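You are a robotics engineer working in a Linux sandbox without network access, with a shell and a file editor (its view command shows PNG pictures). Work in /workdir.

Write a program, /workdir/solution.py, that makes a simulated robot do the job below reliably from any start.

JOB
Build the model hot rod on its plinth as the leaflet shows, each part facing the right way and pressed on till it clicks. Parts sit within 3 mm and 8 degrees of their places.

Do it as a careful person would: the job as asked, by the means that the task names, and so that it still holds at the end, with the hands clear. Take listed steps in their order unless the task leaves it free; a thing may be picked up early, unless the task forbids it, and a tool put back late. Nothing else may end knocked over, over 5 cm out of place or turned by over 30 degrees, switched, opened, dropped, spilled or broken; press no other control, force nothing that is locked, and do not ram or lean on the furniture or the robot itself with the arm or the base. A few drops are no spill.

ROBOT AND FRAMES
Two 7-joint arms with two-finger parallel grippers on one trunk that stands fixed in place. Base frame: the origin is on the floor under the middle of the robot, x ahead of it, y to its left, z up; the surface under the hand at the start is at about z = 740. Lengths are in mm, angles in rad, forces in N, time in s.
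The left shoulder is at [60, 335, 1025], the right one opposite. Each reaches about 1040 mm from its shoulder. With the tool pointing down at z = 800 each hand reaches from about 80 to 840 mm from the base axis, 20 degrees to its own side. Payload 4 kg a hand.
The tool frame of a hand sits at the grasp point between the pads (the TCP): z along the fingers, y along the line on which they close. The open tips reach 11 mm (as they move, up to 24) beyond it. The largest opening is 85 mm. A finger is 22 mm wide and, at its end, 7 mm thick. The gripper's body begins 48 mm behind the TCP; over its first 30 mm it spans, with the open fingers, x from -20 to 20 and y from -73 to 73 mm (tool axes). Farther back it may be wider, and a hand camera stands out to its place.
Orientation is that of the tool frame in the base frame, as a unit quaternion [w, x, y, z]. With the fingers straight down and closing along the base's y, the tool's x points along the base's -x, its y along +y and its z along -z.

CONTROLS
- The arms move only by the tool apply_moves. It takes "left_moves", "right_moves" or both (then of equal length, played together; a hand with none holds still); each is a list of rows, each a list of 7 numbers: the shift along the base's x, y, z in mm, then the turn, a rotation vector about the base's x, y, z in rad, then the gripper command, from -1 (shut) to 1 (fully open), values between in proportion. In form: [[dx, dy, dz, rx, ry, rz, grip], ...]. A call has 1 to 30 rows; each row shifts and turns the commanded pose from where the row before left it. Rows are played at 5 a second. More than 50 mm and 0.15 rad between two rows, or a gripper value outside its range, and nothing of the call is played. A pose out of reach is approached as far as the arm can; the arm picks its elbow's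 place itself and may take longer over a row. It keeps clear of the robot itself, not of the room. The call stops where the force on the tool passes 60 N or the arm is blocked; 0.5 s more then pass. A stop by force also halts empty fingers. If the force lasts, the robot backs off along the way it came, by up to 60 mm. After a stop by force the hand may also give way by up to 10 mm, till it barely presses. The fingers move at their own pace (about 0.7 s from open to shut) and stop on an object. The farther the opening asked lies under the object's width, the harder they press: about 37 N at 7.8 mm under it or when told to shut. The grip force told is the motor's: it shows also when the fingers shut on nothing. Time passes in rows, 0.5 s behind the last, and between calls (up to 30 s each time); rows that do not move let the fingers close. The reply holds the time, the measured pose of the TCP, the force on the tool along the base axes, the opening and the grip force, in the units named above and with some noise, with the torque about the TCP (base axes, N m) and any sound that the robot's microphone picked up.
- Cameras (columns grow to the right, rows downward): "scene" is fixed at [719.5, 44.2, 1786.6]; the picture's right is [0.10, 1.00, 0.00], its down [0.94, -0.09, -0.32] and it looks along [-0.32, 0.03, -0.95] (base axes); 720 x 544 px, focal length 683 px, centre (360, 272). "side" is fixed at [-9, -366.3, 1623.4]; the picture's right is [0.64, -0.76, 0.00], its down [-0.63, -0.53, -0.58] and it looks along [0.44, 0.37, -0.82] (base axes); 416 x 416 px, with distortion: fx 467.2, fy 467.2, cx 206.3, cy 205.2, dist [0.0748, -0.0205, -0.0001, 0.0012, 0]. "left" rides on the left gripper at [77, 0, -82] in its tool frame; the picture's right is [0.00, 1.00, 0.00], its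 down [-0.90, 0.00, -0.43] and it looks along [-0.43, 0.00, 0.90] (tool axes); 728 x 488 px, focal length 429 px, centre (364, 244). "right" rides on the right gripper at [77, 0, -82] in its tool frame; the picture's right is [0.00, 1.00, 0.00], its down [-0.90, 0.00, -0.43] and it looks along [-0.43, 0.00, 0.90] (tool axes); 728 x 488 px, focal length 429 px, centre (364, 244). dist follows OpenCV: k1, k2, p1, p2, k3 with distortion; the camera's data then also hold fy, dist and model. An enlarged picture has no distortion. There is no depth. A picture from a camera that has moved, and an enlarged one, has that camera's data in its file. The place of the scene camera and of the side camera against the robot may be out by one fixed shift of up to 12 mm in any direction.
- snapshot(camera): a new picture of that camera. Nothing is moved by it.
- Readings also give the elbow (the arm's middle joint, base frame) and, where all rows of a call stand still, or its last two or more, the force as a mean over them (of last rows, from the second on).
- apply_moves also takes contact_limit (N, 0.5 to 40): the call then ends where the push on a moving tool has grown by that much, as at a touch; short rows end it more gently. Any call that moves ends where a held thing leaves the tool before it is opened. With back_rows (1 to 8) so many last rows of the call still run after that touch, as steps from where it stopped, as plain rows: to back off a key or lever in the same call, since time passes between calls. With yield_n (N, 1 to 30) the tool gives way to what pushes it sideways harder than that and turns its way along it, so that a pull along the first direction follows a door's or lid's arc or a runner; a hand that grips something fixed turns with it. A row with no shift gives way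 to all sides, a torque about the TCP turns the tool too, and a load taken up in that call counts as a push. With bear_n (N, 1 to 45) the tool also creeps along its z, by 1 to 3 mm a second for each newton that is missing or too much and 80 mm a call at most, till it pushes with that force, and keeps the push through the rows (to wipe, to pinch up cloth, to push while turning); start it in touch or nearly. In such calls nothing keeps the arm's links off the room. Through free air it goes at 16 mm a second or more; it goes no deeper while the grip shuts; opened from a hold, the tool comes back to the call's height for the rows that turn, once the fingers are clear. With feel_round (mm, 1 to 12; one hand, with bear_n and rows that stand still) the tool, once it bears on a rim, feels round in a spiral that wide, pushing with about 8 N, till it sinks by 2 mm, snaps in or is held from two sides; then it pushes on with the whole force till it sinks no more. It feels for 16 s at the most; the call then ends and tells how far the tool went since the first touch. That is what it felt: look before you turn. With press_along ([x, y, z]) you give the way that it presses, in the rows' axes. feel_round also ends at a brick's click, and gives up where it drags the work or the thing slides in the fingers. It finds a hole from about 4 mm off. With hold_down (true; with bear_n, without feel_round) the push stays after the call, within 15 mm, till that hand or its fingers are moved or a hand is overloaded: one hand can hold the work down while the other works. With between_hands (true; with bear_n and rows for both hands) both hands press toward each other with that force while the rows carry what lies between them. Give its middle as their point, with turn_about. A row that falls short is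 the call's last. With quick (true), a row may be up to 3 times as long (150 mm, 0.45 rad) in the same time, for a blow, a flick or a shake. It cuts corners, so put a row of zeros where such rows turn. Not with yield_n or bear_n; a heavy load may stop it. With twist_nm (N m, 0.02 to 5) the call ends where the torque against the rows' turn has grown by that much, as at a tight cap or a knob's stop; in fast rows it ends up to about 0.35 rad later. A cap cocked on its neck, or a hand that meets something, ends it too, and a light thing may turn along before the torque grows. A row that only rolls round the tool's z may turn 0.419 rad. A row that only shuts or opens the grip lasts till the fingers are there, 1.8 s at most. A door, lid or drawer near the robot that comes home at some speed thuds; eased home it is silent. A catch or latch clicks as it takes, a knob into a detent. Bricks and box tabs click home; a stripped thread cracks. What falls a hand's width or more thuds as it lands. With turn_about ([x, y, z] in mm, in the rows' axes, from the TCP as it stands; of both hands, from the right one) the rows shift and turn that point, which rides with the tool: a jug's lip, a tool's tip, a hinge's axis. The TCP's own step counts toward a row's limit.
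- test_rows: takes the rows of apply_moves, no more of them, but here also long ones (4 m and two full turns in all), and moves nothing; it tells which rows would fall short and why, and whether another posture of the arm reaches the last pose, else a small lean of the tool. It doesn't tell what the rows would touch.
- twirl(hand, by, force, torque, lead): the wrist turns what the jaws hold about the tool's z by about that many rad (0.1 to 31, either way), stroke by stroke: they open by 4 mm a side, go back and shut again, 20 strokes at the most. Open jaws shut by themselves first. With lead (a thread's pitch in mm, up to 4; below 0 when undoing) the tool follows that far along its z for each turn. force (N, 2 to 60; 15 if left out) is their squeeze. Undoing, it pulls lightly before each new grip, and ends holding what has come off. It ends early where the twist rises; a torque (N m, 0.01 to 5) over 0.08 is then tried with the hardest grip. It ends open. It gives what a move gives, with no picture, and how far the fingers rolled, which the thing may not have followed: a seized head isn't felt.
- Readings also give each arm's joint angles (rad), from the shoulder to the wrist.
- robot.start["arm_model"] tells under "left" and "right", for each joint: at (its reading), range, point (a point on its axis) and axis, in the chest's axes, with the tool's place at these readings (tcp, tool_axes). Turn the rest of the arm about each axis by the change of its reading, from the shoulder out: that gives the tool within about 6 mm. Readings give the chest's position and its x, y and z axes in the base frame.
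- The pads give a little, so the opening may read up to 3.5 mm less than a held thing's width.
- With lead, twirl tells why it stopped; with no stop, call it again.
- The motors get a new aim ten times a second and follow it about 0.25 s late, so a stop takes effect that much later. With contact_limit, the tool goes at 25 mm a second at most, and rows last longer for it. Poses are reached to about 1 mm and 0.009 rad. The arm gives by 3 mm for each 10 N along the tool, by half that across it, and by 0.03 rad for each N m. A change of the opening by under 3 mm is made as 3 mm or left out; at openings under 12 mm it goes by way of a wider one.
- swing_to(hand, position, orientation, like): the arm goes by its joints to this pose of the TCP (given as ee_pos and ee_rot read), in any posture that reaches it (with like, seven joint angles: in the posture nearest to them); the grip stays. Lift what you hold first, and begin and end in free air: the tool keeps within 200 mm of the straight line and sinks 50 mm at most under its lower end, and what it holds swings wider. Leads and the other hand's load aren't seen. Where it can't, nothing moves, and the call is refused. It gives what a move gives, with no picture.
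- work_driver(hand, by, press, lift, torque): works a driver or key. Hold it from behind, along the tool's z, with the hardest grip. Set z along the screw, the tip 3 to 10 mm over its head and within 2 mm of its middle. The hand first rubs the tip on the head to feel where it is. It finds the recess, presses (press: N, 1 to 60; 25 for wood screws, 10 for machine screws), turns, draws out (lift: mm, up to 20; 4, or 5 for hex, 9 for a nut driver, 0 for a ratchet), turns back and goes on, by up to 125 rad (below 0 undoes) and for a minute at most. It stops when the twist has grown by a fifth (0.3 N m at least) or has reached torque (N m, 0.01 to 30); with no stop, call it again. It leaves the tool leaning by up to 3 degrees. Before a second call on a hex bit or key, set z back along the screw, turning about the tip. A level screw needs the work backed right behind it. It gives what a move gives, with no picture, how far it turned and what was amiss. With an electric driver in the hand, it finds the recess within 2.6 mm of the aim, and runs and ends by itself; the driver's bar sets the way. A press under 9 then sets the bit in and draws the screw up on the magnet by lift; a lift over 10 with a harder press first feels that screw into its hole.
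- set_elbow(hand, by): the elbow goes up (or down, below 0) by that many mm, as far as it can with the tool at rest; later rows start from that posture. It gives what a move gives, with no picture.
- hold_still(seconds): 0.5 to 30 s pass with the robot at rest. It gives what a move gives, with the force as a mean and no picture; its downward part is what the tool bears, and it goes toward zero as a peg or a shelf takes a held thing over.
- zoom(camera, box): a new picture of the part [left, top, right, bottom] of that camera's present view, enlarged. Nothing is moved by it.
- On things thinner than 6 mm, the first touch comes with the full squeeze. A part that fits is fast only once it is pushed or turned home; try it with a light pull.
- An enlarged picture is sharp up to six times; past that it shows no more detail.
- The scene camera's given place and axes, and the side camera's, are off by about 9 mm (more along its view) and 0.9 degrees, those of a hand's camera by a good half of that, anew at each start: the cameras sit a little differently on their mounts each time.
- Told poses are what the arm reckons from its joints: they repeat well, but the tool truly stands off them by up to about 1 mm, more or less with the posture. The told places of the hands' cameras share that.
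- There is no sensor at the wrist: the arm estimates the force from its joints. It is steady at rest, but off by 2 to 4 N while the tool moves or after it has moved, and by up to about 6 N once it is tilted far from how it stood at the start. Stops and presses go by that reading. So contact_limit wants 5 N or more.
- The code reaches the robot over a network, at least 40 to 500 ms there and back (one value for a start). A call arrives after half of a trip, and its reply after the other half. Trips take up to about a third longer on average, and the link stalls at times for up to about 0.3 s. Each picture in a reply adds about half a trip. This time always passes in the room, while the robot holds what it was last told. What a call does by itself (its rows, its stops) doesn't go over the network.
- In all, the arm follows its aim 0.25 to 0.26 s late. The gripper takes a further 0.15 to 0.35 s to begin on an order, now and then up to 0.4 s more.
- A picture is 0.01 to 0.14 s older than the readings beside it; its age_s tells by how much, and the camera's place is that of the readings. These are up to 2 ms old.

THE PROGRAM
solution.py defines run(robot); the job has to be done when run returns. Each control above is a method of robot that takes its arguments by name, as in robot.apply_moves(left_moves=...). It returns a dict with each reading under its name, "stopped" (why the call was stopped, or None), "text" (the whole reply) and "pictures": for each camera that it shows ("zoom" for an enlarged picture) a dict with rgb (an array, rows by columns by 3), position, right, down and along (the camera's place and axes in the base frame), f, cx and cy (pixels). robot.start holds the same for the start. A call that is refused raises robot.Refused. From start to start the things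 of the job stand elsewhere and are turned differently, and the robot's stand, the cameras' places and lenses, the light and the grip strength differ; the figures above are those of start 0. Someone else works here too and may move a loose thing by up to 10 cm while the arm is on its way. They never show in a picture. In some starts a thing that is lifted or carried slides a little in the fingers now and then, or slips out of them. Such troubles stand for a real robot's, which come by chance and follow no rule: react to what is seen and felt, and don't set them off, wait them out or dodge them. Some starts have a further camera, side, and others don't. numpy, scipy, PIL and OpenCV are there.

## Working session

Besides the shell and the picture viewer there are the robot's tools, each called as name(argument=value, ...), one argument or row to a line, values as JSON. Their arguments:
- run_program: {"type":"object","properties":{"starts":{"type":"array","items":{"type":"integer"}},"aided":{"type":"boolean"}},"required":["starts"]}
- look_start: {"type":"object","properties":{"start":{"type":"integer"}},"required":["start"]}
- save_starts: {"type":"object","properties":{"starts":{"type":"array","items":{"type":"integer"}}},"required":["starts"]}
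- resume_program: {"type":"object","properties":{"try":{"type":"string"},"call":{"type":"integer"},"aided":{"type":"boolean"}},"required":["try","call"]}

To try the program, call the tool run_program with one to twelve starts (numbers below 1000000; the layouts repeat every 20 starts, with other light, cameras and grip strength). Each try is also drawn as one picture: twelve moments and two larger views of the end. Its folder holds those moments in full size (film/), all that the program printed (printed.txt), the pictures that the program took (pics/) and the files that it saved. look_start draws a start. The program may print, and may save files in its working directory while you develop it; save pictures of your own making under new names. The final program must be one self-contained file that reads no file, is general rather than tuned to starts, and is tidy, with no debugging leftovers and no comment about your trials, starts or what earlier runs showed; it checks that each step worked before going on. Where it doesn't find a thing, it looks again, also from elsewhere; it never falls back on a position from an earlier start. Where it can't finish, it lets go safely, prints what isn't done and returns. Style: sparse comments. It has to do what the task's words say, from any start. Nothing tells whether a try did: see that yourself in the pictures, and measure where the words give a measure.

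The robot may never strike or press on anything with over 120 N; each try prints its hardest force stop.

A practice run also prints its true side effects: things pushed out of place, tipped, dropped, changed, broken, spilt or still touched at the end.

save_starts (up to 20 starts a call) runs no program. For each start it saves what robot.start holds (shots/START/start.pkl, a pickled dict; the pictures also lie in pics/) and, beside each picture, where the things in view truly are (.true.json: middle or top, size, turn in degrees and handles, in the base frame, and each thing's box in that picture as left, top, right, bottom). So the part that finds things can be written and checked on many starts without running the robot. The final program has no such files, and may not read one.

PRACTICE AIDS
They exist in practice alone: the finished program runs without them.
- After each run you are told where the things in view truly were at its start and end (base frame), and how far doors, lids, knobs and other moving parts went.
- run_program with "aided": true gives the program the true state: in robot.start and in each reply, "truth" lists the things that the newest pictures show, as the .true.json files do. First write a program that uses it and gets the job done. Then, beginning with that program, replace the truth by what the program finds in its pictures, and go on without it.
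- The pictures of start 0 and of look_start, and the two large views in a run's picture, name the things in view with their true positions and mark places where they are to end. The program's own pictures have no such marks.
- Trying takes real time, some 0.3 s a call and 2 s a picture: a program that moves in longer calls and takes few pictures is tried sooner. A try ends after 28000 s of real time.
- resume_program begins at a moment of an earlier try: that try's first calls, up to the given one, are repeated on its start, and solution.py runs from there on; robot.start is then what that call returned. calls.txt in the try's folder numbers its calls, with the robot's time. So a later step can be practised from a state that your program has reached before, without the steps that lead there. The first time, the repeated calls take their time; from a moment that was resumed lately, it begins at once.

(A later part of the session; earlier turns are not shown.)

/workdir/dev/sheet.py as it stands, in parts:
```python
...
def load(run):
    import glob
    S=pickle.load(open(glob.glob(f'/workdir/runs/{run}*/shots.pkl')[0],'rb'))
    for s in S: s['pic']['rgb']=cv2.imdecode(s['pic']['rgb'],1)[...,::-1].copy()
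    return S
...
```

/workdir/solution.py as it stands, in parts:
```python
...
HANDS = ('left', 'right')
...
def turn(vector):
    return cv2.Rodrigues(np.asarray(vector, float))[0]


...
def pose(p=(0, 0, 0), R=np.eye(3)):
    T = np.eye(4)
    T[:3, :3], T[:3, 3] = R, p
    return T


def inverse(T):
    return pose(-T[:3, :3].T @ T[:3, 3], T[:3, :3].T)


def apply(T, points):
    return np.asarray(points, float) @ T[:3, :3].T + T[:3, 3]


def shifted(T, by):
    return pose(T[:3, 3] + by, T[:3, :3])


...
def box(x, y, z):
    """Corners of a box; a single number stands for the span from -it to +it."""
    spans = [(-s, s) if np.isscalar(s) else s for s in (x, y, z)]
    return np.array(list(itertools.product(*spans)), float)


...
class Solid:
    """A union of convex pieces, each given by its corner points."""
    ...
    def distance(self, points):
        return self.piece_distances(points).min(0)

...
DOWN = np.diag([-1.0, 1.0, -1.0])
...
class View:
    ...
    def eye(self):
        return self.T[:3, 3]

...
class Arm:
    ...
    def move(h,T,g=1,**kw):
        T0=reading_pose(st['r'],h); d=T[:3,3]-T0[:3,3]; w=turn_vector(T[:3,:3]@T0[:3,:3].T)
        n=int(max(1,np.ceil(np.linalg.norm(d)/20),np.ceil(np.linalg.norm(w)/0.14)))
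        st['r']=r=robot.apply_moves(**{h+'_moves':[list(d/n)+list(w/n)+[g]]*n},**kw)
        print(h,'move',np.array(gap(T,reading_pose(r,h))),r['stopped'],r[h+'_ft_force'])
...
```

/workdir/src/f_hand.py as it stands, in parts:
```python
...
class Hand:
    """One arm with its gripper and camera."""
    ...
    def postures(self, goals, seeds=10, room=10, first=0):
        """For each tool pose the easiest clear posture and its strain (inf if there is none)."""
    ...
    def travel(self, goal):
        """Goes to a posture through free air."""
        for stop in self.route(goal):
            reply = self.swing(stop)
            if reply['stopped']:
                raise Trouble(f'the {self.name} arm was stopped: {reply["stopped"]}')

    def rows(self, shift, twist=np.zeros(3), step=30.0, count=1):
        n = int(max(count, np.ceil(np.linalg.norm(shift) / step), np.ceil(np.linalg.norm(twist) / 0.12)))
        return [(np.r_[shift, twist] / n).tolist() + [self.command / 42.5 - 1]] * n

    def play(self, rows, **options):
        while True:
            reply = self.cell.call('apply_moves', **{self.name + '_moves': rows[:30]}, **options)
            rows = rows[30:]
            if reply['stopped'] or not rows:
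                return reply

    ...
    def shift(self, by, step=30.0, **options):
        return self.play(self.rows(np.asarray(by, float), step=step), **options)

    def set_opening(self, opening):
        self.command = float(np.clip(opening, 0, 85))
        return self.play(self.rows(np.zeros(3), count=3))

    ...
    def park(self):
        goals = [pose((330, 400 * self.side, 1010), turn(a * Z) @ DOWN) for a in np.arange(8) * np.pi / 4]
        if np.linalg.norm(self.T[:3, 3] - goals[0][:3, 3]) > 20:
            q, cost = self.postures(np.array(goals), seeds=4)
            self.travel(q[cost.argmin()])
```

```bash
cd /workdir; cat dev/models.py dev/pfit.py dev/lib.py dev/sheet.py dev/survey_head.py dev/ortho.py; ls pics | head -80
```

```text
# parametric models for fitting
def chassis(p):
    g=lambda k,v:p.setdefault(k,v)
    zd=g('zd',49)
    P=[('wood',box(g('px',135),g('py',62),(0,g('pz',14)))),
       ('frame',box((g('dx0',-110),g('dx1',108)),g('dy',17),(zd-4,zd)))]
    for s in (1,-1):
        P+=[('frame',box((g('rx0',-110.5),g('rx1',109)),(s*g('dy',17),s*g('ry',22.5)),(g('rz0',41),g('rz1',48.5)))),
            ('frame',box((g('ex0',-66),g('ex1',-30)),(s*g('ry',22.5),s*g('ey',37)),(g('ez0',44),g('ez1',49)))),
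            ('steel',peg(g('exx',-48),s*g('exy',31),g('ez1',49),g('exa',9),g('exb',2.5)))]
        for n,x,z,c0,c1,e in (('f',-85,38,31,34,43),('r',74,43,29,32,48)):
            o=(g(n+'x',x),0,g(n+'z',z))
            P+=[('steel',lathe(o,s*Y,[(g(n+'c0',c0),g('cr',6.5)),(g(n+'c1',c1),g('cr',6.5))])),
                ('steel',lathe(o,s*Y,[(g(n+'c1',c1),g('sr',2.5)),(g(n+'e',e)-g('st',1.5),g('sr',2.5)),(g(n+'e',e),g('sr2',1.5))]))]
    P+=[('steel',rod((p['fx'],-p['fc0'],p['fz']),(p['fx'],p['fc0'],p['fz']),g('far',2.5))),
        ('frame',rod((p['rx'],-p['rc0'],p['rz']),(p['rx'],p['rc0'],p['rz']),g('rar',4)))]
    for n,x in (('p0',-47),('p1',42)): P.append(('black',rod((g(n,x),0,p['pz']),(g(n,x),0,zd-4),g('pr',5.5))))
    for n,x,a,b in (('la',-104,2.5,6),('ra',-87,2.5,8),('en',-48,10,5),('bo',25,14,8),('ro',73,2.5,10),('ta',96,4,6)):
        P.append(('steel',peg(g(n+'x',x),0,zd,g(n+'a',a),g(n+'b',b))))
    return P,[]
def wheel(p,R,W):
    g=lambda k,v:p.setdefault(k,v)
    R=g('R',R);W=g('W',W)
    P=[('black',lathe((0,0,0),Z,[(0,R-g('c',2)),(g('cz',2),R),(W-g('cz',2),R),(W,R-g('c',2))],32))]
    return P,[circle((0,0,0),Z,g('hub',R*.6),24),circle((0,0,0),Z,g('hole',3),12),circle((0,0,W),Z,g('w0',R*.62),24),circle((0,0,W),Z,g('w1',R*.8),24)]
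def narrow(p): return wheel(p,19.5,12)
def wide(p): return wheel(p,24.5,22)
def engine(p):
    g=lambda k,v:p.setdefault(k,v)
    L=g('L',21)
    P=[('orange',box(L,g('w',14),(0,g('z1',14)))),
       ('orange',np.vstack([mirrored([(x,p['w'],p['z1']),(x,g('w2',20),g('z2',24)),(x,g('w3',13),g('z3',31))]) for x in (-L,L)])),
       ('steel',peg(g('px',0),0,p['z3'],g('pa',7),g('pb',4))),
       ('black',rod((g('u0',-25),0,g('uz',13)),(g('u1',-22),0,g('uz',13)),g('ur',7))),
       ('steel',mirrored([(L,g('b0',11),g('bz0',1)),(L,p['b0'],g('bz1',22)),(g('bx',31),g('b1',6),g('bz2',2)),(p['bx'],p['b1'],g('bz3',13))]))]
    for s in (1,-1):
        P.append(('steel',box(g('vl',18),g('vw',4),g('vh',1.5))@turn(-s*g('va',45)/57.3*X).T+[0,s*g('vy',17),g('vz',28)]))
    return P,[socket(10.3,5.3)]
def blower(p):
    g=lambda k,v:p.setdefault(k,v)
    L=g('L',15)
    P=[('steel',box(L,g('w',9.5),(0,g('h',15)))),('steel',peg(g('px',0),0,p['h'],g('pa',6),g('pb',3))),
       ('steel',rod((-L,0,g('uz',8)),(g('u1',-21.5),0,g('uz',8)),g('sr',3))),
       ('black',rod((g('u0',-25),0,p['uz']),(p['u1'],0,p['uz']),g('ur',6.5)))]
    return P,[socket(g('sa',7.3),g('sb',4.3))]
def scoop(p):
    g=lambda k,v:p.setdefault(k,v)
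    P=[('blue',box(g('L',10),g('w',8),(0,g('h',7)))),
       ('blue',mirrored([(g('x0',-16),g('w0',13),p['h']),(p['x0'],p['w0'],g('z0',18)),(g('x1',-2),g('w1',12),g('z1',18)),(g('x2',12),g('w2',8),g('z2',10)),(p['x2'],p['w2'],p['h'])]))]
    return P,[socket(g('sa',6.3),g('sb',3.3))]+[circle((p['x0'],y*g('hy',8),g('hz',12.5)),X,g('hr',3.5),12) for y in (-1,0,1)]
def radiator(p):
    g=lambda k,v:p.setdefault(k,v)
    t=g('t',6)
    P=[('brass',mirrored([(x,y,z) for x in (-t,t) for y,z in ((g('w',17),0),(p['w'],g('z1',33)),(g('w2',13.5),g('z2',39)),(g('w3',5),g('z3',42)))])),
       ('steel',rod((0,0,p['z3']),(0,0,g('z4',45)),g('cr',2.2)))]
    return P,[socket(g('sa',2.8),g('sb',8.3))]
def lamps(p):
    g=lambda k,v:p.setdefault(k,v)
    P=[('steel',box(g('t',6),g('w',11),(0,g('h',12)))),('steel',rod((g('rx',0),-g('ry',22),g('rz',10.5)),(p['rx'],p['ry'],p['rz']),g('rr',1.5)))]
    for s in (1,-1):
        P.append(('mirror',lathe((0,s*g('ly',22),g('lz',16.5)),X,[(g('x0',-6),g('r0',6.5)),(g('x1',-2),g('r1',6.5)),(g('x2',2.5),g('r2',5)),(g('x3',6),g('r3',2))])))
    return P,[socket(g('sa',2.8),g('sb',6.3))]
def exhaust(p):
    g=lambda k,v:p.setdefault(k,v)
    P=[('white',box(g('L',17),g('w',6),(0,g('h',9))))]
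    for k in (-1.5,-.5,.5,1.5):
        x=k*g('d',8.7)
        P+=[('white',t) for t in tube([(x,g('y0',0),p['h']),(x,p['y0'],g('z1',18)),(x,g('y2',-8),g('z2',31))],g('r',3.2))]
    return P,[socket(g('sa',9.3),g('sb',2.8))]
def body(p):
    g=lambda k,v:p.setdefault(k,v)
    x0,x1,w=g('x0',-38),g('x1',38),g('w',29)
    P=[('red',box((x0,x1),w,(0,g('f',7)))),('red',box((x0,g('d',-25)),w,(p['f'],g('dh',32)))),
       ('red',box((g('r',35),x1),w,(p['f'],g('rh',34))))]
    for s in (1,-1):
        P+=[('red',box((p['d'],p['r']),(s*g('wi',26),s*w),(p['f'],g('sh',30)))),('steel',peg(g('sx',17),s*g('sy',13),p['f'],g('sa',5),g('sb',4)))]
    P+=[('steel',peg(g('cx',-16),g('cy',-13),p['f'],g('ca',3),g('cb',3))),('steel',peg(g('wx',-31.5),0,p['dh'],g('wa',2.5),g('wb',14)))]
    return P,[socket(14.3,8.3)]
def seat(p):
    g=lambda k,v:p.setdefault(k,v)
    c=g('c',1.2)
    B=np.vstack([box(g('t',3.5),g('w',11)-c,(0,g('H',36))),box(p['t']-c,p['w'],(0,p['H'])),box(p['t']-c,p['w']-c,(0,p['H']+c))])
    P=[('cream',box((g('x0',-11),g('x1',11)),p['w'],(0,g('h',9)))),('cream',box((p['x1'],g('x2',16)),g('w2',11),(0,g('h2',7)))),
       ('cream',box((g('x3',-10),g('x4',8)),g('w3',10),(p['h'],g('h3',10.5)))),
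       ('cream',B@turn(g('a',6)/57.3*Y).T+[g('bx',12),0,g('bz',7)]),
       ('cream',box((-p['t']-g('pt',1),-p['t']),p['w3'],(g('p0',4),g('p1',34)))@turn(p['a']/57.3*Y).T+[p['bx'],0,p['bz']])]
    return P,[socket(g('sa',5.3),g('sb',4.3))]
def column(p):
    g=lambda k,v:p.setdefault(k,v)
    top=np.array([g('tx',7),0,g('tz',38)]); ax=np.array([np.sin(g('a',20)/57.3),0,np.cos(p['a']/57.3)])
    ring=circle(top,ax,g('R',10),12)
    P=[('black',box(g('t',6),g('w',6),(0,g('h',9)))),('steel',rod((g('x0',0),0,p['h']),top,g('r',2)))]
    P+=[('black',t) for t in tube(np.vstack([ring[-1:],ring,ring[:2]]),g('rr',1.4),12)[1:-1]]
    return P,[socket(g('sa',3.3),g('sb',3.3))]
def windscreen(p):
    g=lambda k,v:p.setdefault(k,v)
    R=turn(g('a',12)/57.3*Y); o=[g('x0',0),0,g('h',7)]
    w,H,c=g('fw',24.5),g('H',26),g('c',2)
    P=[('steel',box(g('t',5),g('w',26),(0,p['h']))),('glass',box(.6,w-.7,(0,H-.7))@R.T+o)]
    P+=[('steel',t@R.T+o) for t in tube([(0,-w,0),(0,-w,H-c),(0,c-w,H),(0,w-c,H),(0,w,H-c),(0,w,0)],g('r',1.3))]
    return P,[socket(g('sa',2.8),g('sb',14.3))]
def rollbar(p):
    g=lambda k,v:p.setdefault(k,v)
    w,H,c,h=g('fw',23),g('H',62),g('c',10),g('h',8)
    arc=[(0,w-c+c*np.cos(a),H-c+c*np.sin(a)) for a in np.radians([15,45,75])]
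    arc=np.array([(0,w,h),(0,w,H-c*1.0)]+[(0,w-c+c*np.cos(a),H-c+c*np.sin(a)) for a in np.radians([30,60,90])])
    P=[('yellow',box(g('t',6),g('w',27),(0,h))),('yellow',rod((0,-w,g('bz',35)),(0,w,p['bz']),g('br',2.2)))]
    P+=[('yellow',t) for t in tube(np.vstack([arc,arc[::-1]*[1,-1,1]]),g('r',2.7))]
    return P,[socket(2.8,10.3)]
def tank(p):
    g=lambda k,v:p.setdefault(k,v)
    L,R,z=g('L',17),g('R',12),g('z',19)
    P=[('black',box(g('t',8),g('w',12),(0,g('h',9)))),
       ('green',lathe((0,0,z),Y,[(-g('L2',20),g('R2',6)),(-L,R),(L,R),(p['L2'],p['R2'])],24)),
       ('steel',rod((g('cx',0),0,z+R),(p['cx'],0,g('cz',35)),g('cr',2.5)))]
    return P,[socket(g('sa',4.3),g('sb',6.3))]+[circle((0,s*g('by',9),z),Y,R+.05,24) for s in (1,-1)]
from lib import *
exec(open('/workdir/dev/models.py').read())
def nodes(fn,p):
    P,O=fn(p); return np.vstack([q for _,q in P]+list(O))
def pfit(fn,p,groups,reaches,fixed=(),sig_view=(0.4,0.002),prior=1.0,step=1.0,p0=None):
    """groups: list of dict(T, views=[[View..] per arm pose]); each arm pose gets a small free offset"""
    fn(p); keys=[k for k in p if k not in fixed]; p0=p0 or dict(p)
    for reach in reaches:
        sh=Shape(*fn(p),step=step); N0=nodes(fn,p)
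        dN=np.array([(nodes(fn,{**p,k:p[k]+0.01})-N0)/0.01 for k in keys]).reshape(len(keys),len(N0),3)
        a,b,t=sh.anchors; dP=dN[:,a]*(1-t[:,None])+dN[:,b]*t[:,None]
        n=len(keys)+sum(6+6*len(g['views']) for g in groups); H=np.eye(n)*1e-3; G=np.zeros(n); at=len(keys)
        H[np.arange(at),np.arange(at)]+=prior; G[:at]+=prior*np.array([p0[k]-p[k] for k in keys])
        sup=[]
        for g in groups:
            ga=at; at+=6; T=g['T']; piv=apply(T,sh.centre); g.setdefault('off',np.zeros((len(g['views']),6)))
            for j,vs in enumerate(g['views']):
                idx=np.r_[np.arange(len(keys)),ga+np.arange(6),at+np.arange(6)]
                for v in vs:
                    m=Matches(v,sh,nudged(T,g['off'][j],piv),reach); J6=m.jacobian(piv)
                    J=np.c_[np.einsum('knj,nj->nk',dP[:,m.index],m.ways@T[:3,:3]),J6,J6]; w=m.weights(.5*reach)*min(1,(0.2/m.pixel)**2)
                    H[np.ix_(idx,idx)]+=(J.T*w)@J; G[idx]+=J.T@(w*m.offsets); sup.append(m.support().mean() if len(m.index) else 0)
                s=np.repeat((0.5/np.array(sig_view))**2,3); H[idx[-6:],idx[-6:]]+=s; G[idx[-6:]]-=s*g['off'][j]; at+=6
        d=np.linalg.solve(H,G); at=len(keys)
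        for k,x in zip(keys,d): p[k]+=x
        for g in groups:
            g['T']=nudged(g['T'],d[at:at+6],apply(g['T'],sh.centre)); at+=6
            g['off']+=d[at:at+6*len(g['views'])].reshape(-1,6); at+=6*len(g['views'])
    sd=np.sqrt(np.diag(np.linalg.inv(H)))[:len(keys)]
    print(fn.__name__,'sup %.2f'%np.mean(sup),' '.join(f'{k}={p[k]:.2f}'+('?' if s>0.5 else '') for k,s in zip(keys,sd)))
    return Shape(*fn(p),step=step)
def corr(x): return pose(x[:3],turn(x[3:]/100))
import sys,glob,pickle,os,time,json
sys.path.insert(0,'/workdir/dev')
from sheet import load,sheet
for _f in sorted(glob.glob('/workdir/src/*.py')): exec(compile(open(_f).read(),_f,'exec'))
np.set_printoptions(precision=2,suppress=True,linewidth=200)
def overlay(view,items,crop=None,size=None,label='',flip=False):
    im=(255*(view.rgb/255.)**0.8).astype('u1')
    pts=[]
    for shape,T in items:
        k=visible_edges(view,shape,T); P=apply(T,shape.edge_points[k]); t=shape.tangents[k]@T[:3,:3].T*shape.lengths[k,None]*0.3
        pts.append((view.project(P-t)[0],view.project(P+t)[0]))
    s=1; o=np.zeros(2)
    if crop is not None:
        uv=view.project(np.vstack([apply(T,sh.corners) for sh,T in items]))[0]; c=(uv.min(0)+uv.max(0))/2; r=(uv.max(0)-uv.min(0)).max()/2*crop
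        s=size/2/r; o=c-r
        im=cv2.warpAffine(im,np.array([[s,0,-o[0]*s],[0,s,-o[1]*s]]),(size,size),flags=cv2.INTER_LINEAR)
    for A,B in pts:
        for a,b in zip((A-o)*s*16,(B-o)*s*16): cv2.line(im,tuple(a.astype(int).tolist()),tuple(b.astype(int).tolist()),(0,255,60),1,cv2.LINE_AA,4)
    if flip: im=im[::-1,::-1].copy()
    cv2.putText(im,label,(4,16),0,0.5,(255,0,255),1,cv2.LINE_AA)
    return im
def yawpose(p,deg): return pose(p,turn(Z*np.radians(deg)))
import pickle,sys,cv2,numpy as np
def load(run):
    import glob
    S=pickle.load(open(glob.glob(f'/workdir/runs/{run}*/shots.pkl')[0],'rb'))
    for s in S: s['pic']['rgb']=cv2.imdecode(s['pic']['rgb'],1)[...,::-1].copy()
    return S
def sheet(ims,out,cols=4,size=None):
    if size: ims=[cv2.resize(i,size,interpolation=cv2.INTER_AREA) for i in ims]
    h=max(i.shape[0] for i in ims); w=max(i.shape[1] for i in ims)
    ims=[np.pad(i,((0,h-i.shape[0]),(0,w-i.shape[1]),(0,0))) for i in ims]
    while len(ims)%cols: ims.append(np.zeros_like(ims[0]))
    cv2.imwrite(out,np.vstack([np.hstack(ims[i:i+cols]) for i in range(0,len(ims),cols)])[...,::-1])
if __name__=='__main__':
    S=load(sys.argv[1]); ims=[]
    for k,s in enumerate(S):
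        if any(t in s['tag'] for t in sys.argv[2].split(',')):
            im=s['pic']['rgb']
            if len(sys.argv)<=3: im=im[:,120:608].copy()
            cv2.putText(im,str(k),(5,25),0,0.8,(255,0,255),2); ims.append(im)
    sheet(ims,'/workdir/pics/s.png',4 if len(sys.argv)<=3 else int(sys.argv[3]))
import numpy as np, pickle, cv2, time, os
from scipy.spatial.transform import Rotation as Rot
def Rq(q): return Rot.from_quat([q[1],q[2],q[3],q[0]]).as_matrix()
def qR(R):
    q=Rot.from_matrix(R).as_quat(); return [float(q[3]),float(q[0]),float(q[1]),float(q[2])]
D=np.array([[-1,0,0],[0,1,0],[0,0,-1.]])
Rx=lambda a:Rot.from_rotvec([a,0,0]).as_matrix()
Ry=lambda a:Rot.from_rotvec([0,a,0]).as_matrix()
Rz=lambda a:Rot.from_rotvec([0,0,a]).as_matrix()
CAM=np.array([77,0,-82.]); CA=np.arcsin(0.431)
class S:
    def __init__(s,robot):
        s.robot=robot; s.r=robot.start; s.shots=[]; s.grip={'left':1,'right':1}; s.truth={}
    def rows(s,h,p,R,step=45):
        p0=np.array(s.r[h+'_ee_pos']);R0=Rq(s.r[h+'_ee_rot'])
        d=np.array(p)-p0; w=Rot.from_matrix(R@R0.T).as_rotvec()
        n=int(max(1,np.ceil(np.linalg.norm(d)/step),np.ceil(np.linalg.norm(w)/0.14)))
        return [[float(v) for v in list(d/n)+list(w/n)+[s.grip[h]]]]*n
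    def goto(s,h,p,R,step=45,**kw):
        rows=s.rows(h,p,R,step)
        while rows:
            s.r=s.robot.apply_moves(**{h+'_moves':rows[:30]},**kw); rows=rows[30:]
            if s.r['stopped']: print('stopped',s.r['stopped']); break
        e=np.linalg.norm(np.array(s.r[h+'_ee_pos'])-p)
        return e<5
    def setgrip(s,h,w):
        s.grip[h]=w/42.5-1
        s.r=s.robot.apply_moves(**{h+'_moves':[[0,0,0,0,0,0,s.grip[h]]]*3})
    def keep(s,tag,h,r,key):
        p=dict(r['pictures'][key]); p['rgb']=cv2.imencode('.jpg',p['rgb'][...,::-1],[1,97])[1]
        s.shots.append(dict(tag=tag,hand=h,pic=p,state={k:v for k,v in s.r.items() if k not in('pictures','text')},truth=r.get('truth')))
    def snap(s,tag,h):
        r=s.robot.snapshot(camera=h); s.keep(tag,h,r,h); return r
    def zoom(s,tag,h,P,half):
        p0=np.array(s.r[h+'_ee_pos']);R0=Rq(s.r[h+'_ee_rot'])
        q=R0.T@(np.array(P)-p0)-CAM
        x=q[1]; y=-q[0]*np.cos(CA)-q[2]*np.sin(CA); z=-q[0]*np.sin(CA)+q[2]*np.cos(CA)
        u=364+429*x/z; v=244+429*y/z; b=max(41,429*half/z); a=b*728/488
        u=min(max(u,a),728-a); v=min(max(v,b),488-b)
        r=s.robot.zoom(camera=h,box=[int(u-a),int(v-b),int(u+a),int(v+b)]); s.keep(tag,h,r,'zoom'); return r
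    def view(s,h,P,az,el,d,up=0.12):
        # camera looks along azimuth az, down by el; target a little above the picture's middle
        az=np.radians(az); el=np.radians(el)
        dirn=np.array([np.cos(el)*np.cos(az),np.cos(el)*np.sin(az),-np.sin(el)])
        R=Rz(az)@Ry(-(np.pi/2-el+up-CA))@D
        return s.goto(h,np.array(P)-d*dirn-R@CAM,R)
    def save(s):
        pickle.dump(s.shots,open('shots.pkl','wb'))
import sys; sys.path.insert(0,'/workdir/dev')
from ba import *
def ortho(s,C,O,U,V,ur,vr,k=8,grid=5,label=''):
    p=s['pic']; R,c=cam(p,C[s['hand']])
    u=np.arange(ur[0],ur[1],1/k); v=np.arange(vr[1],vr[0],-1/k)
    P=np.array(O)+u[None,:,None]*np.array(U)+v[:,None,None]*np.array(V)
    q=(P-c)@R
    im=cv2.remap(p['rgb'],(p['f']*q[...,0]/q[...,2]+p['cx']-.5).astype('f4'),(p['f']*q[...,1]/q[...,2]+p['cy']-.5).astype('f4'),cv2.INTER_LINEAR)
    im=(255*(im/255.)**0.75).astype('u1')
    g=im.copy()
    for a in np.arange(np.ceil(ur[0]/grid)*grid,ur[1],grid):
        x=int(round((a-ur[0])*k)); cv2.line(g,(x,0),(x,9999),(0,255,255),1)
    for a in np.arange(np.ceil(vr[0]/grid)*grid,vr[1],grid):
        y=int(round((vr[1]-a)*k)); cv2.line(g,(0,y),(9999,y),(0,255,255),1)
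    im=cv2.addWeighted(im,0.75,g,0.25,0)
    for a in np.arange(np.ceil(ur[0]/grid/2)*grid*2,ur[1],grid*2): cv2.putText(im,f'{a:.0f}',(int((a-ur[0])*k)-8,12),0,0.4,(255,255,0),1)
    for a in np.arange(np.ceil(vr[0]/grid/2)*grid*2,vr[1],grid*2): cv2.putText(im,f'{a:.0f}',(0,int((vr[1]-a)*k)+4),0,0.4,(255,255,0),1)
    cv2.putText(im,label,(30,im.shape[0]-6),0,0.5,(255,0,255),1)
    return im
hands.png
leaf0.png
leaf1.png
leaf2.png
s.png
s1.png
scenes0.png
scenes1.png
```

View /workdir/start0/pics/000_scene.png

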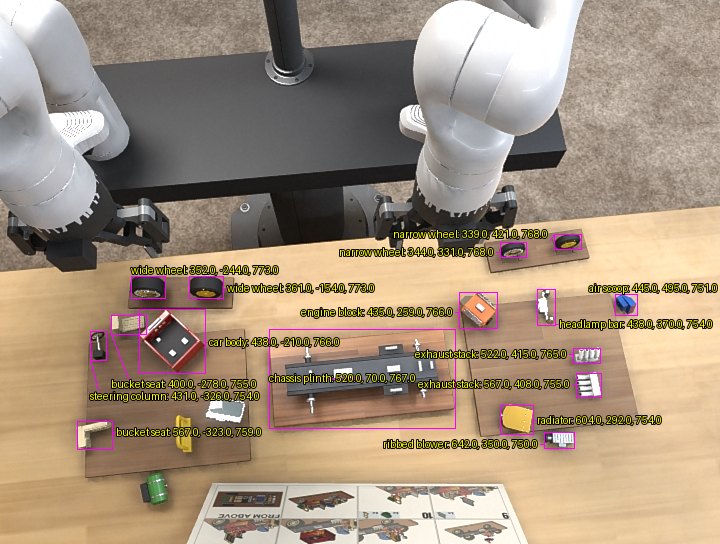

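View /workdir/pics/leaf0.png

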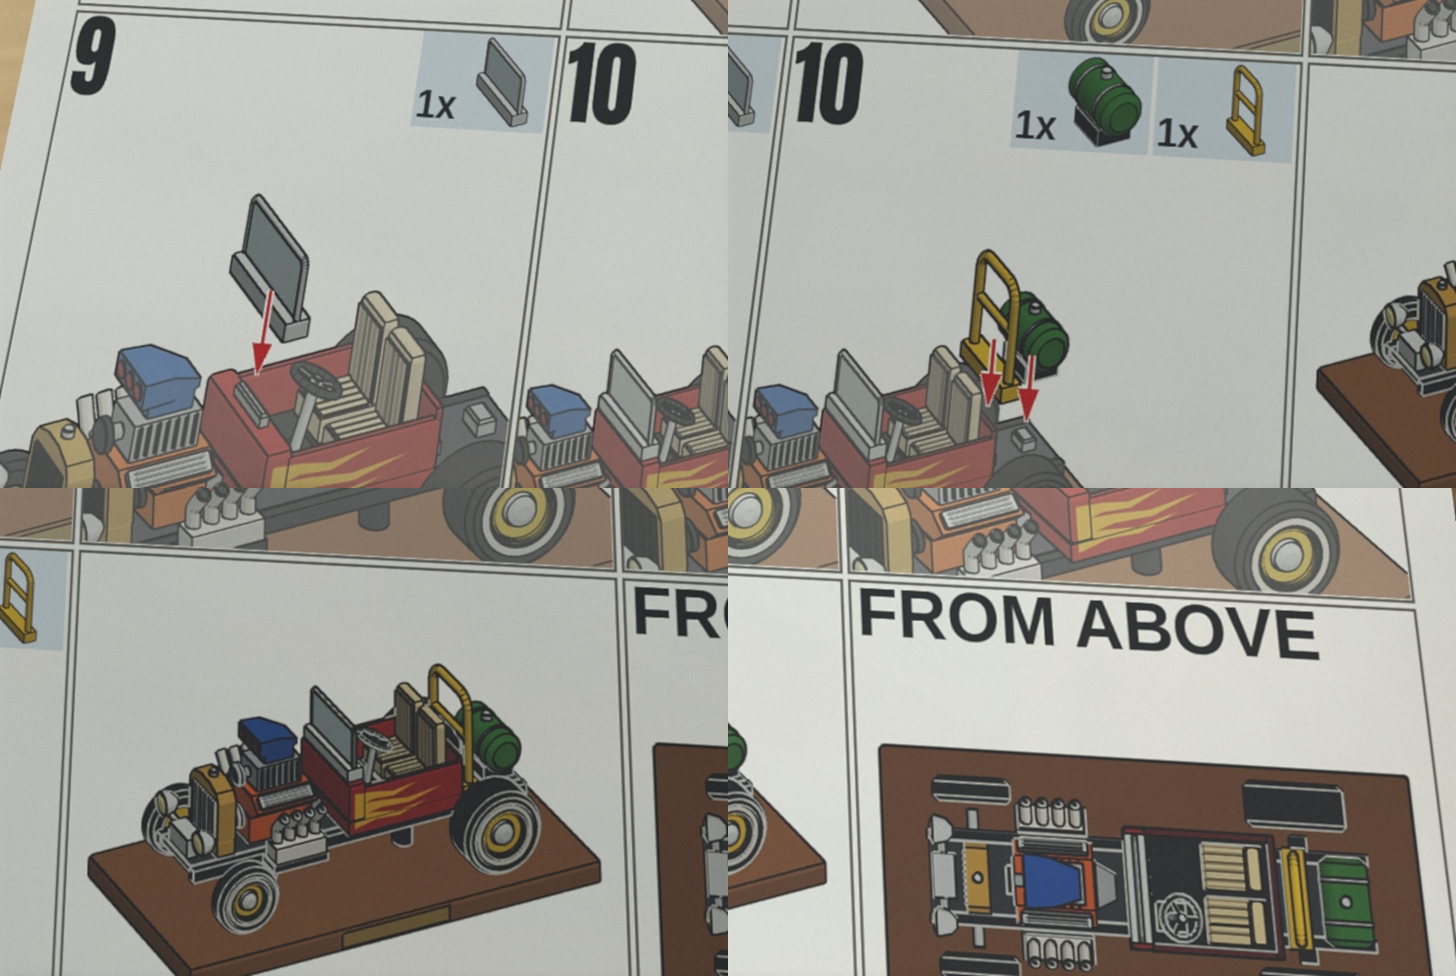

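```bash
cd /workdir; python3 -c "
import json
d=json.load(open('shots/0/pics/000_scene.true.json')) if __import__('os').path.exists('shots/0/pics/000_scene.true.json') else None
import glob;print(glob.glob('shots/0/pics/*'))
for t in (d if isinstance(d,list) else d.get('things',d)): print(t)
"; cat runs/006_start0/calls.txt | head; tail -30 solution.py
```

```text
['shots/0/pics/000_scene.png', 'shots/0/pics/000_left.json', 'shots/0/pics/000_left.png', 'shots/0/pics/000_side.true.json', 'shots/0/pics/000_scene.json', 'shots/0/pics/000_scene.true.json', 'shots/0/pics/000_right.true.json', 'shots/0/pics/000_right.png', 'shots/0/pics/000_left.true.json', 'shots/0/pics/000_side.json', 'shots/0/pics/000_right.json', 'shots/0/pics/000_side.png']
{'name': 'chassis plinth', 'centre': [520.0, 70.0, 767.0], 'size': [270.0, 124.0, 54.0], 'yaw': -90.0, 'tilt': 0, 'foot_top_z': [740.0, 794.0], 'box': [269, 329, 455, 428]}
{'name': 'narrow wheel', 'centre': [339.0, 421.0, 768.0], 'size': [39.0, 39.0, 12.0], 'yaw': -87.0, 'tilt': 90, 'foot_top_z': [748.0, 787.0], 'box': [554, 234, 581, 249]}
{'name': 'narrow wheel', 'centre': [344.0, 331.0, 768.0], 'size': [39.0, 39.0, 12.0], 'yaw': -87.0, 'tilt': 90, 'foot_top_z': [748.0, 787.0], 'box': [500, 242, 526, 257]}
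{'name': 'wide wheel', 'centre': [361.0, -154.0, 773.0], 'size': [49.0, 49.0, 22.0], 'yaw': -96.0, 'tilt': 90, 'foot_top_z': [748.0, 797.0], 'box': [189, 276, 223, 298]}
{'name': 'wide wheel', 'centre': [352.0, -244.0, 773.0], 'size': [49.0, 49.0, 22.0], 'yaw': -96.0, 'tilt': 90, 'foot_top_z': [748.0, 797.0], 'box': [131, 276, 165, 298]}
{'name': 'engine block', 'centre': [435.0, 259.0, 766.0], 'size': [56.0, 42.0, 36.0], 'yaw': -139.0, 'tilt': 0, 'foot_top_z': [748.0, 784.0], 'box': [459, 292, 497, 328]}
{'name': 'ribbed blower', 'centre': [642.0, 350.0, 750.0], 'size': [40.0, 20.0, 20.0], 'yaw': 82.0, 'tilt': 90, 'foot_top_z': [740.0, 760.0], 'box': [544, 432, 574, 448]}
{'name': 'air scoop', 'centre': [445.0, 495.0, 751.0], 'size': [28.0, 26.0, 18.0], 'yaw': -164.0, 'tilt': 90, 'foot_top_z': [735.0, 768.0], 'box': [615, 294, 637, 315]}
{'name': 'radiator', 'centre': [604.0, 292.0, 754.0], 'size': [12.0, 34.0, 45.0], 'yaw': -126.0, 'tilt': 90, 'foot_top_z': [748.0, 760.0], 'box': [500, 405, 533, 434]}
{'name': 'headlamp bar', 'centre': [438.0, 370.0, 754.0], 'size': [12.0, 58.0, 23.0], 'yaw': 88.0, 'tilt': 90, 'foot_top_z': [748.0, 760.0], 'box': [537, 289, 555, 325]}
{'name': 'exhaust stack', 'centre': [522.0, 415.0, 765.0], 'size': [34.0, 17.0, 33.0], 'yaw': 90.0, 'tilt': 0, 'foot_top_z': [748.0, 781.0], 'box': [573, 348, 600, 363]}
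{'name': 'exhaust stack', 'centre': [567.0, 408.0, 755.0], 'size': [34.0, 17.0, 33.0], 'yaw': -1.0, 'tilt': 102, 'foot_top_z': [743.0, 767.0], 'box': [576, 373, 601, 397]}
{'name': 'car body', 'centre': [438.0, -210.0, 766.0], 'size': [76.0, 58.0, 37.0], 'yaw': 43.0, 'tilt': 0, 'foot_top_z': [748.0, 785.0], 'box': [139, 309, 205, 373]}
{'name': 'bucket seat', 'centre': [567.0, -323.0, 759.0], 'size': [30.0, 22.0, 44.0], 'yaw': -173.0, 'tilt': 90, 'foot_top_z': [748.0, 770.0], 'box': [77, 421, 112, 449]}
{'name': 'bucket seat', 'centre': [400.0, -278.0, 755.0], 'size': [30.0, 22.0, 44.0], 'yaw': -12.0, 'tilt': 90, 'foot_top_z': [740.0, 770.0], 'box': [111, 315, 146, 334]}
{'name': 'steering column', 'centre': [431.0, -326.0, 754.0], 'size': [23.0, 23.0, 43.0], 'yaw': -89.0, 'tilt': 97, 'foot_top_z': [739.0, 768.0], 'box': [90, 331, 106, 360]}
1 2.8 s swing_to
2 2.9 s snapshot
3 4.2 s hold_still
4 4.3 s snapshot
5 5.5 s hold_still
6 5.7 s snapshot
7 6.9 s hold_still
8 7.1 s snapshot
9 8.3 s hold_still
10 9.9 s apply_moves
        st['r']=r
        print(h,'dq %.2f'%abs(q-q0).max(),'sim %.1f real %.1f'%(r['time_s']-ts,time.time()-t0),np.array(r[h+'_joint angles'])-q,np.array(gap(T,reading_pose(r,h))),r['stopped'])
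        return r
    def move(h,T,g=1,**kw):
        T0=reading_pose(st['r'],h); d=T[:3,3]-T0[:3,3]; w=turn_vector(T[:3,:3]@T0[:3,:3].T)
        n=int(max(1,np.ceil(np.linalg.norm(d)/20),np.ceil(np.linalg.norm(w)/0.14)))
        st['r']=r=robot.apply_moves(**{h+'_moves':[list(d/n)+list(w/n)+[g]]*n},**kw)
        print(h,'move',np.array(gap(T,reading_pose(r,h))),r['stopped'],r[h+'_ft_force'])
    r=swing('left',pose([400,300,950],DOWN)); print(r['text'])
    for k in range(4):
        p=robot.snapshot(camera='left')['pictures']['left']; r=st['r']=robot.hold_still(seconds=0.5); print(p['position'],p['along'],r['left_ee_pos'],r['left_ee_rot'])
    print(r['text'])
    move('left',pose([450,250,900],DOWN))
    for k in range(4):
        p=robot.snapshot(camera='left')['pictures']['left']; r=st['r']=robot.hold_still(seconds=0.5); print(p['position'],p['along'],r['left_ee_pos'],r['left_ee_rot'])
    swing('left',pose([450,250,910],DOWN))
    swing('left',pose([450,250,950],turn(2.5*Z)@DOWN))
    swing('left',pose([450,250,950],turn(-2.5*Z)@DOWN))
    swing('left',pose([450,250,950],turn(-1.2*X)@DOWN))
    # approach of the two hands, 90 degrees apart, with crossed jaws
    P=np.array([430,0,920.])
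    RL=turn(-np.pi/4*X)@turn(-np.pi/2*Z)@DOWN; RR=turn(np.pi/4*X)@DOWN
    swing('left',pose(P-RL[:,2]*100,RL)); swing('right',pose(P-RR[:,2]*120,RR))
    move('left',pose(P-RL[:,2]*22,RL),-0.2)
    for d in (80,60,45,35,28):
        TR=pose(P-RR[:,2]*d,RR); TL=reading_pose(st['r'],'left')
        print(d,gripper(34).distance(apply(inverse(TL)@TR,gripper_points(25))).min(),robot.test_rows(right_moves=[list(TR[:3,3]-st['r']['right_ee_pos'])+[0,0,0,-.4]])['text'])
        move('right',TR,-0.4,contact_limit=10)
    robot.snapshot(camera='left');robot.snapshot(camera='right')
    print(st['r']['text'])
```

```bash
cd /workdir; cat > src/h_cell.py <<'EOF'


# ---------------------------------------------------------------- the work cell

CLUTTER = TABLE + 75
CAR_ZONE = Solid([box(140, 66, (0, 122))])
STAND_ZONE = Solid([np.vstack([box((-4, 400), 215, (0, 10)), box((155, 400), 215, (260, 272))])])
ANY_STAND = Solid([box((530, 1100), (-450, 550), (TABLE, TABLE + 275))])


class Cell:
    """The robot, and what is known of the things on the table."""

    def __init__(self, robot):
        self.robot, self.reading = robot, robot.start
        self.hands = {name: Hand(self, name) for name in HANDS}
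        self.plinth = self.stand = None
        self.boards, self.parts = [], []

    def call(self, control, **arguments):
        self.reading = getattr(self.robot, control)(**arguments)
        return self.reading

    def room(self, points):
        """Distance from the space that the things on the table may take up."""
        zones = [(ANY_STAND, np.eye(4)) if self.stand is None else (STAND_ZONE, self.stand)]
        if self.plinth is not None:
            zones.append((CAR_ZONE, self.plinth))
        return np.min([points[:, 2] - CLUTTER] + [zone.distance(apply(inverse(T), points)) for zone, T in zones], 0)
EOF
cat > mk.sh <<'EOF'
#!/bin/bash
# usage: mk.sh [extra file]
cat /workdir/src/*.py $1 > /workdir/solution.py
python3 -m py_compile /workdir/solution.py
EOF
chmod +x mk.sh
cat > dev/x1.py <<'EOF'

def show(tag,r,h,ref=None):
    p=np.array(r[h+'_ee_pos'])-(0 if ref is None else ref[:3,3])
    extra={k:v for k,v in r.items() if not k.startswith(('left_','right_','chest')) and k not in('text','pictures','truth','time_s')}
    print(tag,'t%.1f'%r['time_s'],p.round(1),'F',r[h+'_ft_force'],'M',r[h+'_ft_torque'],'w',r[h+'_grip_width'],r[h+'_grip_force'],extra)
def yawpose(p,deg): return pose(p,turn(Z*np.radians(deg)))
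def go(h,T):
    q,c=h.postures(T,first=15); assert np.isfinite(c[0]),'no posture'
    h.travel(q[0]); h.move(T)
def run(robot):
    c=Cell(robot); c.stand=yawpose((671,48,740),-5); c.plinth=yawpose((520.2,69.8,740),-90)
    L=c.hands['left']; c.hands['right'].park()
    E=yawpose((435,259,748),-139)@pose((-3,0,0))
    G=pose((0,0,36),DOWN)   # tool in part
    L.set_opening(62)
    go(L,shifted(E@G,90*Z)); show('over',L.move(E@G),'left',E@G)
    show('grip',L.set_opening(0),'left',E@G)
    show('lift',L.shift(100*Z),'left')
    P=c.plinth@pose((-48,0,DECK))@G
    go(L,shifted(P,80*Z))
    for off in ((4,0,0),(0,3,0),(0,2,0),(1.5,0,0),(0,0,0)):
        L.move(shifted(P,np.array(off)+9*Z)); show('hover',c.call('hold_still',seconds=.5),'left',P)
        show('touch%s'%(off,),L.shift(-12*Z,step=2,contact_limit=6),'left',P)
        show(' still',c.call('hold_still',seconds=.5),'left',P)
    r=L.play(L.rows(np.zeros(3),count=8),bear_n=15); show('bear15',r,'left',P)
    r=L.play(L.rows(np.zeros(3),count=8),bear_n=28); show('bear28',r,'left',P); print(r['text'])
    L.move(P); show('rest',c.call('hold_still',seconds=.5),'left',P)
    show('pull',L.shift(2*Z,step=1),'left',P);show(' still',c.call('hold_still',seconds=.5),'left',P)
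    L.move(P)
    L.set_opening(60); L.shift(80*Z)
EOF
./mk.sh dev/x1.py
```

```text
(no output)
```

run_program(
  starts=[0],
  aided=true,
)

```text
start 0: the program ran to its end; ended at 67 s after 40 calls; force stops 0; side effects: none; picture: runs/007_start0/film.png
truly, at the start (base frame, mm): chassis plinth middle [520.0, 70.0, 767.0], turned -90.0 degrees; narrow wheel middle [339.0, 421.0, 768.0], turned -87.0 degrees; narrow wheel middle [344.0, 331.0, 768.0], turned -87.0 degrees; wide wheel middle [361.0, -154.0, 773.0], turned -96.0 degrees; wide wheel middle [352.0, -244.0, 773.0], turned -96.0 degrees; engine block middle [435.0, 259.0, 766.0], turned -139.0 degrees; ribbed blower middle [642.0, 350.0, 750.0], turned 82.0 degrees; air scoop middle [445.0, 495.0, 751.0], turned -164.0 degrees; radiator middle [604.0, 292.0, 754.0], turned -126.0 degrees; headlamp bar middle [438.0, 370.0, 754.0], turned 88.0 degrees; exhaust stack middle [522.0, 415.0, 765.0], turned 90.0 degrees; exhaust stack middle [567.0, 408.0, 755.0], turned -1.0 degrees; car body middle [438.0, -210.0, 766.0], turned 43.0 degrees; bucket seat middle [567.0, -323.0, 759.0], turned -173.0 degrees; bucket seat middle [400.0, -278.0, 755.0], turned -12.0 degrees; steering column middle [431.0, -326.0, 754.0], turned -89.0 degrees
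truly, at the end (base frame, mm): chassis plinth middle [517.0, 72.0, 767.0], turned -89.0 degrees; narrow wheel middle [339.0, 421.0, 768.0], turned -87.0 degrees; narrow wheel middle [344.0, 331.0, 768.0], turned -87.0 degrees; wide wheel middle [361.0, -154.0, 773.0], turned -96.0 degrees; wide wheel middle [352.0, -244.0, 773.0], turned -96.0 degrees; engine block middle [511.0, 116.0, 811.0], turned -89.0 degrees; ribbed blower middle [642.0, 350.0, 750.0], turned 82.0 degrees; air scoop middle [445.0, 495.0, 751.0], turned -164.0 degrees; radiator middle [604.0, 292.0, 754.0], turned -125.0 degrees; headlamp bar middle [438.0, 370.0, 754.0], turned 88.0 degrees; exhaust stack middle [522.0, 415.0, 765.0], turned 90.0 degrees; exhaust stack middle [567.0, 408.0, 755.0], turned -1.0 degrees; car body middle [438.0, -210.0, 766.0], turned 43.0 degrees; bucket seat middle [567.0, -323.0, 759.0], turned -173.0 degrees; bucket seat middle [400.0, -278.0, 755.0], turned -12.0 degrees; steering column middle [431.0, -326.0, 754.0], turned -89.0 degrees
 hand)': "the force on the tool changed by as much as was asked; the commanded pose now lies on the row's line, as far along as the tool got"}
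 still t49.5 [-0.2  1.1  3. ] F [-2.5, -1.1, 0.3] M [-0.07, 0.14, 0.06] w 42.0 37.1 {'stopped': None}
hover t51.5 [0.5 0.2 9.3] F [1.7, -0.6, 0.0] M [-0.01, 0.21, -0.07] w 42.0 37.2 {'stopped': None}
touch(0, 0, 0) t53.2 [0.9 0.3 3.9] F [-0.6, 0.7, 0.6] M [-0.19, -0.09, -0.17] w 42.0 36.8 {'stopped': "stopped in row 6 (left hand): the force on the tool changed by as much as was asked; the commanded pose now lies on the row's line, as far along as the tool got", "left joints allow a turn about the tool's z of": [5.934, -1.92], 'stopped in row 6 (left hand)': "the force on the tool changed by as much as was asked; the commanded pose now lies on the row's line, as far along as the tool got"}
 still t54.4 [1.  0.2 4. ] F [-0.5, 0.6, 0.4] M [-0.2, -0.1, -0.16] w 42.0 36.8 {'stopped': None}
bear15 t56.6 [1.  0.2 4. ] F [-4.6, 2.7, 14.7] M [-0.1, 0.07, -0.18] w 42.0 36.9 {'stopped': None, "left joints allow a turn about the tool's z of": [5.934, -1.92]}
bear28 t58.9 [  2.7  -0.3 -10.3] F [-5.5, 3.0, 24.0] M [0.12, -0.13, 0.05] w 41.6 35.2 {'stopped': None, "left joints allow a turn about the tool's z of": [5.934, -1.92]}
time_s: 58.9
left_ee_pos: [522.9, 117.5, 814.7]
left_ee_rot: [0.006, 0.707, 0.707, 0.005]
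left_ft_force: [-5.5, 3.0, 24.0]
left_mean force: [-4.67, 2.83, 19.86]
left_ft_torque: [0.12, -0.13, 0.05]
left_grip_width: 41.6
left_grip_force: 35.2
left_joint angles: [0.469, 0.721, 0.063, 1.613, -0.051, 0.796, -1.958]
left_elbow: [309.8, 208.9, 1341.1]
right_ee_pos: [329.1, -400.1, 1009.5]
right_ee_rot: [0.002, 0.0, 1.0, 0.001]
right_ft_force: [1.1, -1.0, -0.5]
right_mean force: [1.17, -0.82, -0.42]
right_ft_torque: [0.16, 0.38, 0.15]
right_grip_width: 85.2
right_grip_force: 0.1
right_joint angles: [-1.459, 0.651, -1.874, 1.983, 0.625, 1.415, 2.543]
right_elbow: [74.1, -580.0, 1362.9]
left joints allow a turn about the tool's z of: [5.934, -1.92]
chest position: [-0.5, -0.2, 1024.9]
chest axes: [[1.0, 0.0, 0.0006], [0.0, 1.0, 0.0], [-0.0006, 0.0, 1.0]]
rest t60.9 [ 2.7 -0.3 -9.3] F [4.6, -0.9, 6.5] M [0.26, -0.12, -0.21] w 41.6 34.7 {'stopped': None}
pull t62.0 [ 2.3 -0.2 -8.9] F [4.8, -0.9, 2.1] M [0.23, -0.16, -0.08] w 41.6 34.6 {'stopped': None, "left joints allow a turn about the tool's z of": [5.934, -1.92]}
 still t63.1 [ 2.3 -0.2 -8.9] F [4.5, -1.1, 3.1] M [0.17, -0.22, -0.06] w 41.6 34.7 {'stopped': None}
```

```bash
cd /workdir; cut -c1-140 runs/007_start0/printed.txt | head -30
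```

```text
over t19.6 [ 0.7  0.1 -0.8] F [1.2, -1.8, -0.4] M [0.13, 0.12, 0.07] w 62.4 0.0 {'stopped': None, "left joints allow a turn about the tool's
grip t21.5 [0.1 0.2 0.1] F [1.0, -1.4, 0.6] M [-0.01, 0.14, -0.01] w 42.0 36.5 {'stopped': None, "left joints allow a turn about the tool's 
lift t23.1 [437.4 261.3 884.4] F [0.2, -0.7, -0.2] M [0.01, -0.01, 0.03] w 42.0 36.7 {'stopped': None, "left joints allow a turn about the t
hover t31.6 [ 3.4 -0.9  9.6] F [-1.3, 0.0, -0.5] M [-0.09, -0.2, -0.18] w 42.0 36.5 {'stopped': None}
touch(4, 0, 0) t33.4 [ 3.5 -0.6  4.7] F [-0.3, 0.7, -0.9] M [-0.14, -0.11, 0.21] w 42.0 36.9 {'stopped': "stopped in row 6 (left hand): the 
 still t34.5 [ 3.5 -0.6  4.7] F [-0.5, 0.6, -0.8] M [-0.12, -0.12, 0.21] w 42.0 36.4 {'stopped': None}
hover t36.5 [0.3 3.2 9.1] F [1.4, 0.6, -2.0] M [-0.4, 0.13, -0.21] w 42.0 36.2 {'stopped': None}
touch(0, 3, 0) t38.1 [0.7 2.9 4.9] F [0.5, 0.6, 0.9] M [-0.36, -0.01, -0.14] w 42.0 36.6 {'stopped': "stopped in row 5 (left hand): the forc
 still t39.3 [0.7 2.9 4.9] F [0.7, 0.4, 0.6] M [-0.33, -0.01, -0.13] w 42.0 36.3 {'stopped': None}
hover t41.4 [-1.1  2.3  9.1] F [0.6, 0.2, 0.1] M [-0.24, -0.04, -0.1] w 42.0 36.5 {'stopped': None}
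touch(0, 2, 0) t43.4 [0.3 0.9 0.3] F [1.4, -3.6, 0.5] M [-0.06, 0.14, 0.05] w 42.0 37.2 {'stopped': "stopped in row 6 (left hand): the force
 still t44.5 [0.3 0.9 0.3] F [1.4, -3.4, 0.6] M [-0.09, 0.14, 0.05] w 42.0 36.6 {'stopped': None}
hover t46.5 [0.5 1.6 8.8] F [0.3, -0.3, -0.3] M [-0.03, -0.08, 0.01] w 42.0 36.5 {'stopped': None}
touch(1.5, 0, 0) t48.2 [-0.2  1.   2.9] F [-1.9, -0.9, 0.9] M [-0.1, 0.12, 0.07] w 42.0 37.5 {'stopped': "stopped in row 6 (left hand): the 
 still t49.5 [-0.2  1.1  3. ] F [-2.5, -1.1, 0.3] M [-0.07, 0.14, 0.06] w 42.0 37.1 {'stopped': None}
hover t51.5 [0.5 0.2 9.3] F [1.7, -0.6, 0.0] M [-0.01, 0.21, -0.07] w 42.0 37.2 {'stopped': None}
touch(0, 0, 0) t53.2 [0.9 0.3 3.9] F [-0.6, 0.7, 0.6] M [-0.19, -0.09, -0.17] w 42.0 36.8 {'stopped': "stopped in row 6 (left hand): the for
 still t54.4 [1.  0.2 4. ] F [-0.5, 0.6, 0.4] M [-0.2, -0.1, -0.16] w 42.0 36.8 {'stopped': None}
bear15 t56.6 [1.  0.2 4. ] F [-4.6, 2.7, 14.7] M [-0.1, 0.07, -0.18] w 42.0 36.9 {'stopped': None, "left joints allow a turn about the tool'
bear28 t58.9 [  2.7  -0.3 -10.3] F [-5.5, 3.0, 24.0] M [0.12, -0.13, 0.05] w 41.6 35.2 {'stopped': None, "left joints allow a turn about the
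time_s: 58.9
left_ee_pos: [522.9, 117.5, 814.7]
left_ee_rot: [0.006, 0.707, 0.707, 0.005]
left_ft_force: [-5.5, 3.0, 24.0]
left_mean force: [-4.67, 2.83, 19.86]
left_ft_torque: [0.12, -0.13, 0.05]
left_grip_width: 41.6
left_grip_force: 35.2
left_joint angles: [0.469, 0.721, 0.063, 1.613, -0.051, 0.796, -1.958]
left_elbow: [309.8, 208.9, 1341.1]
```

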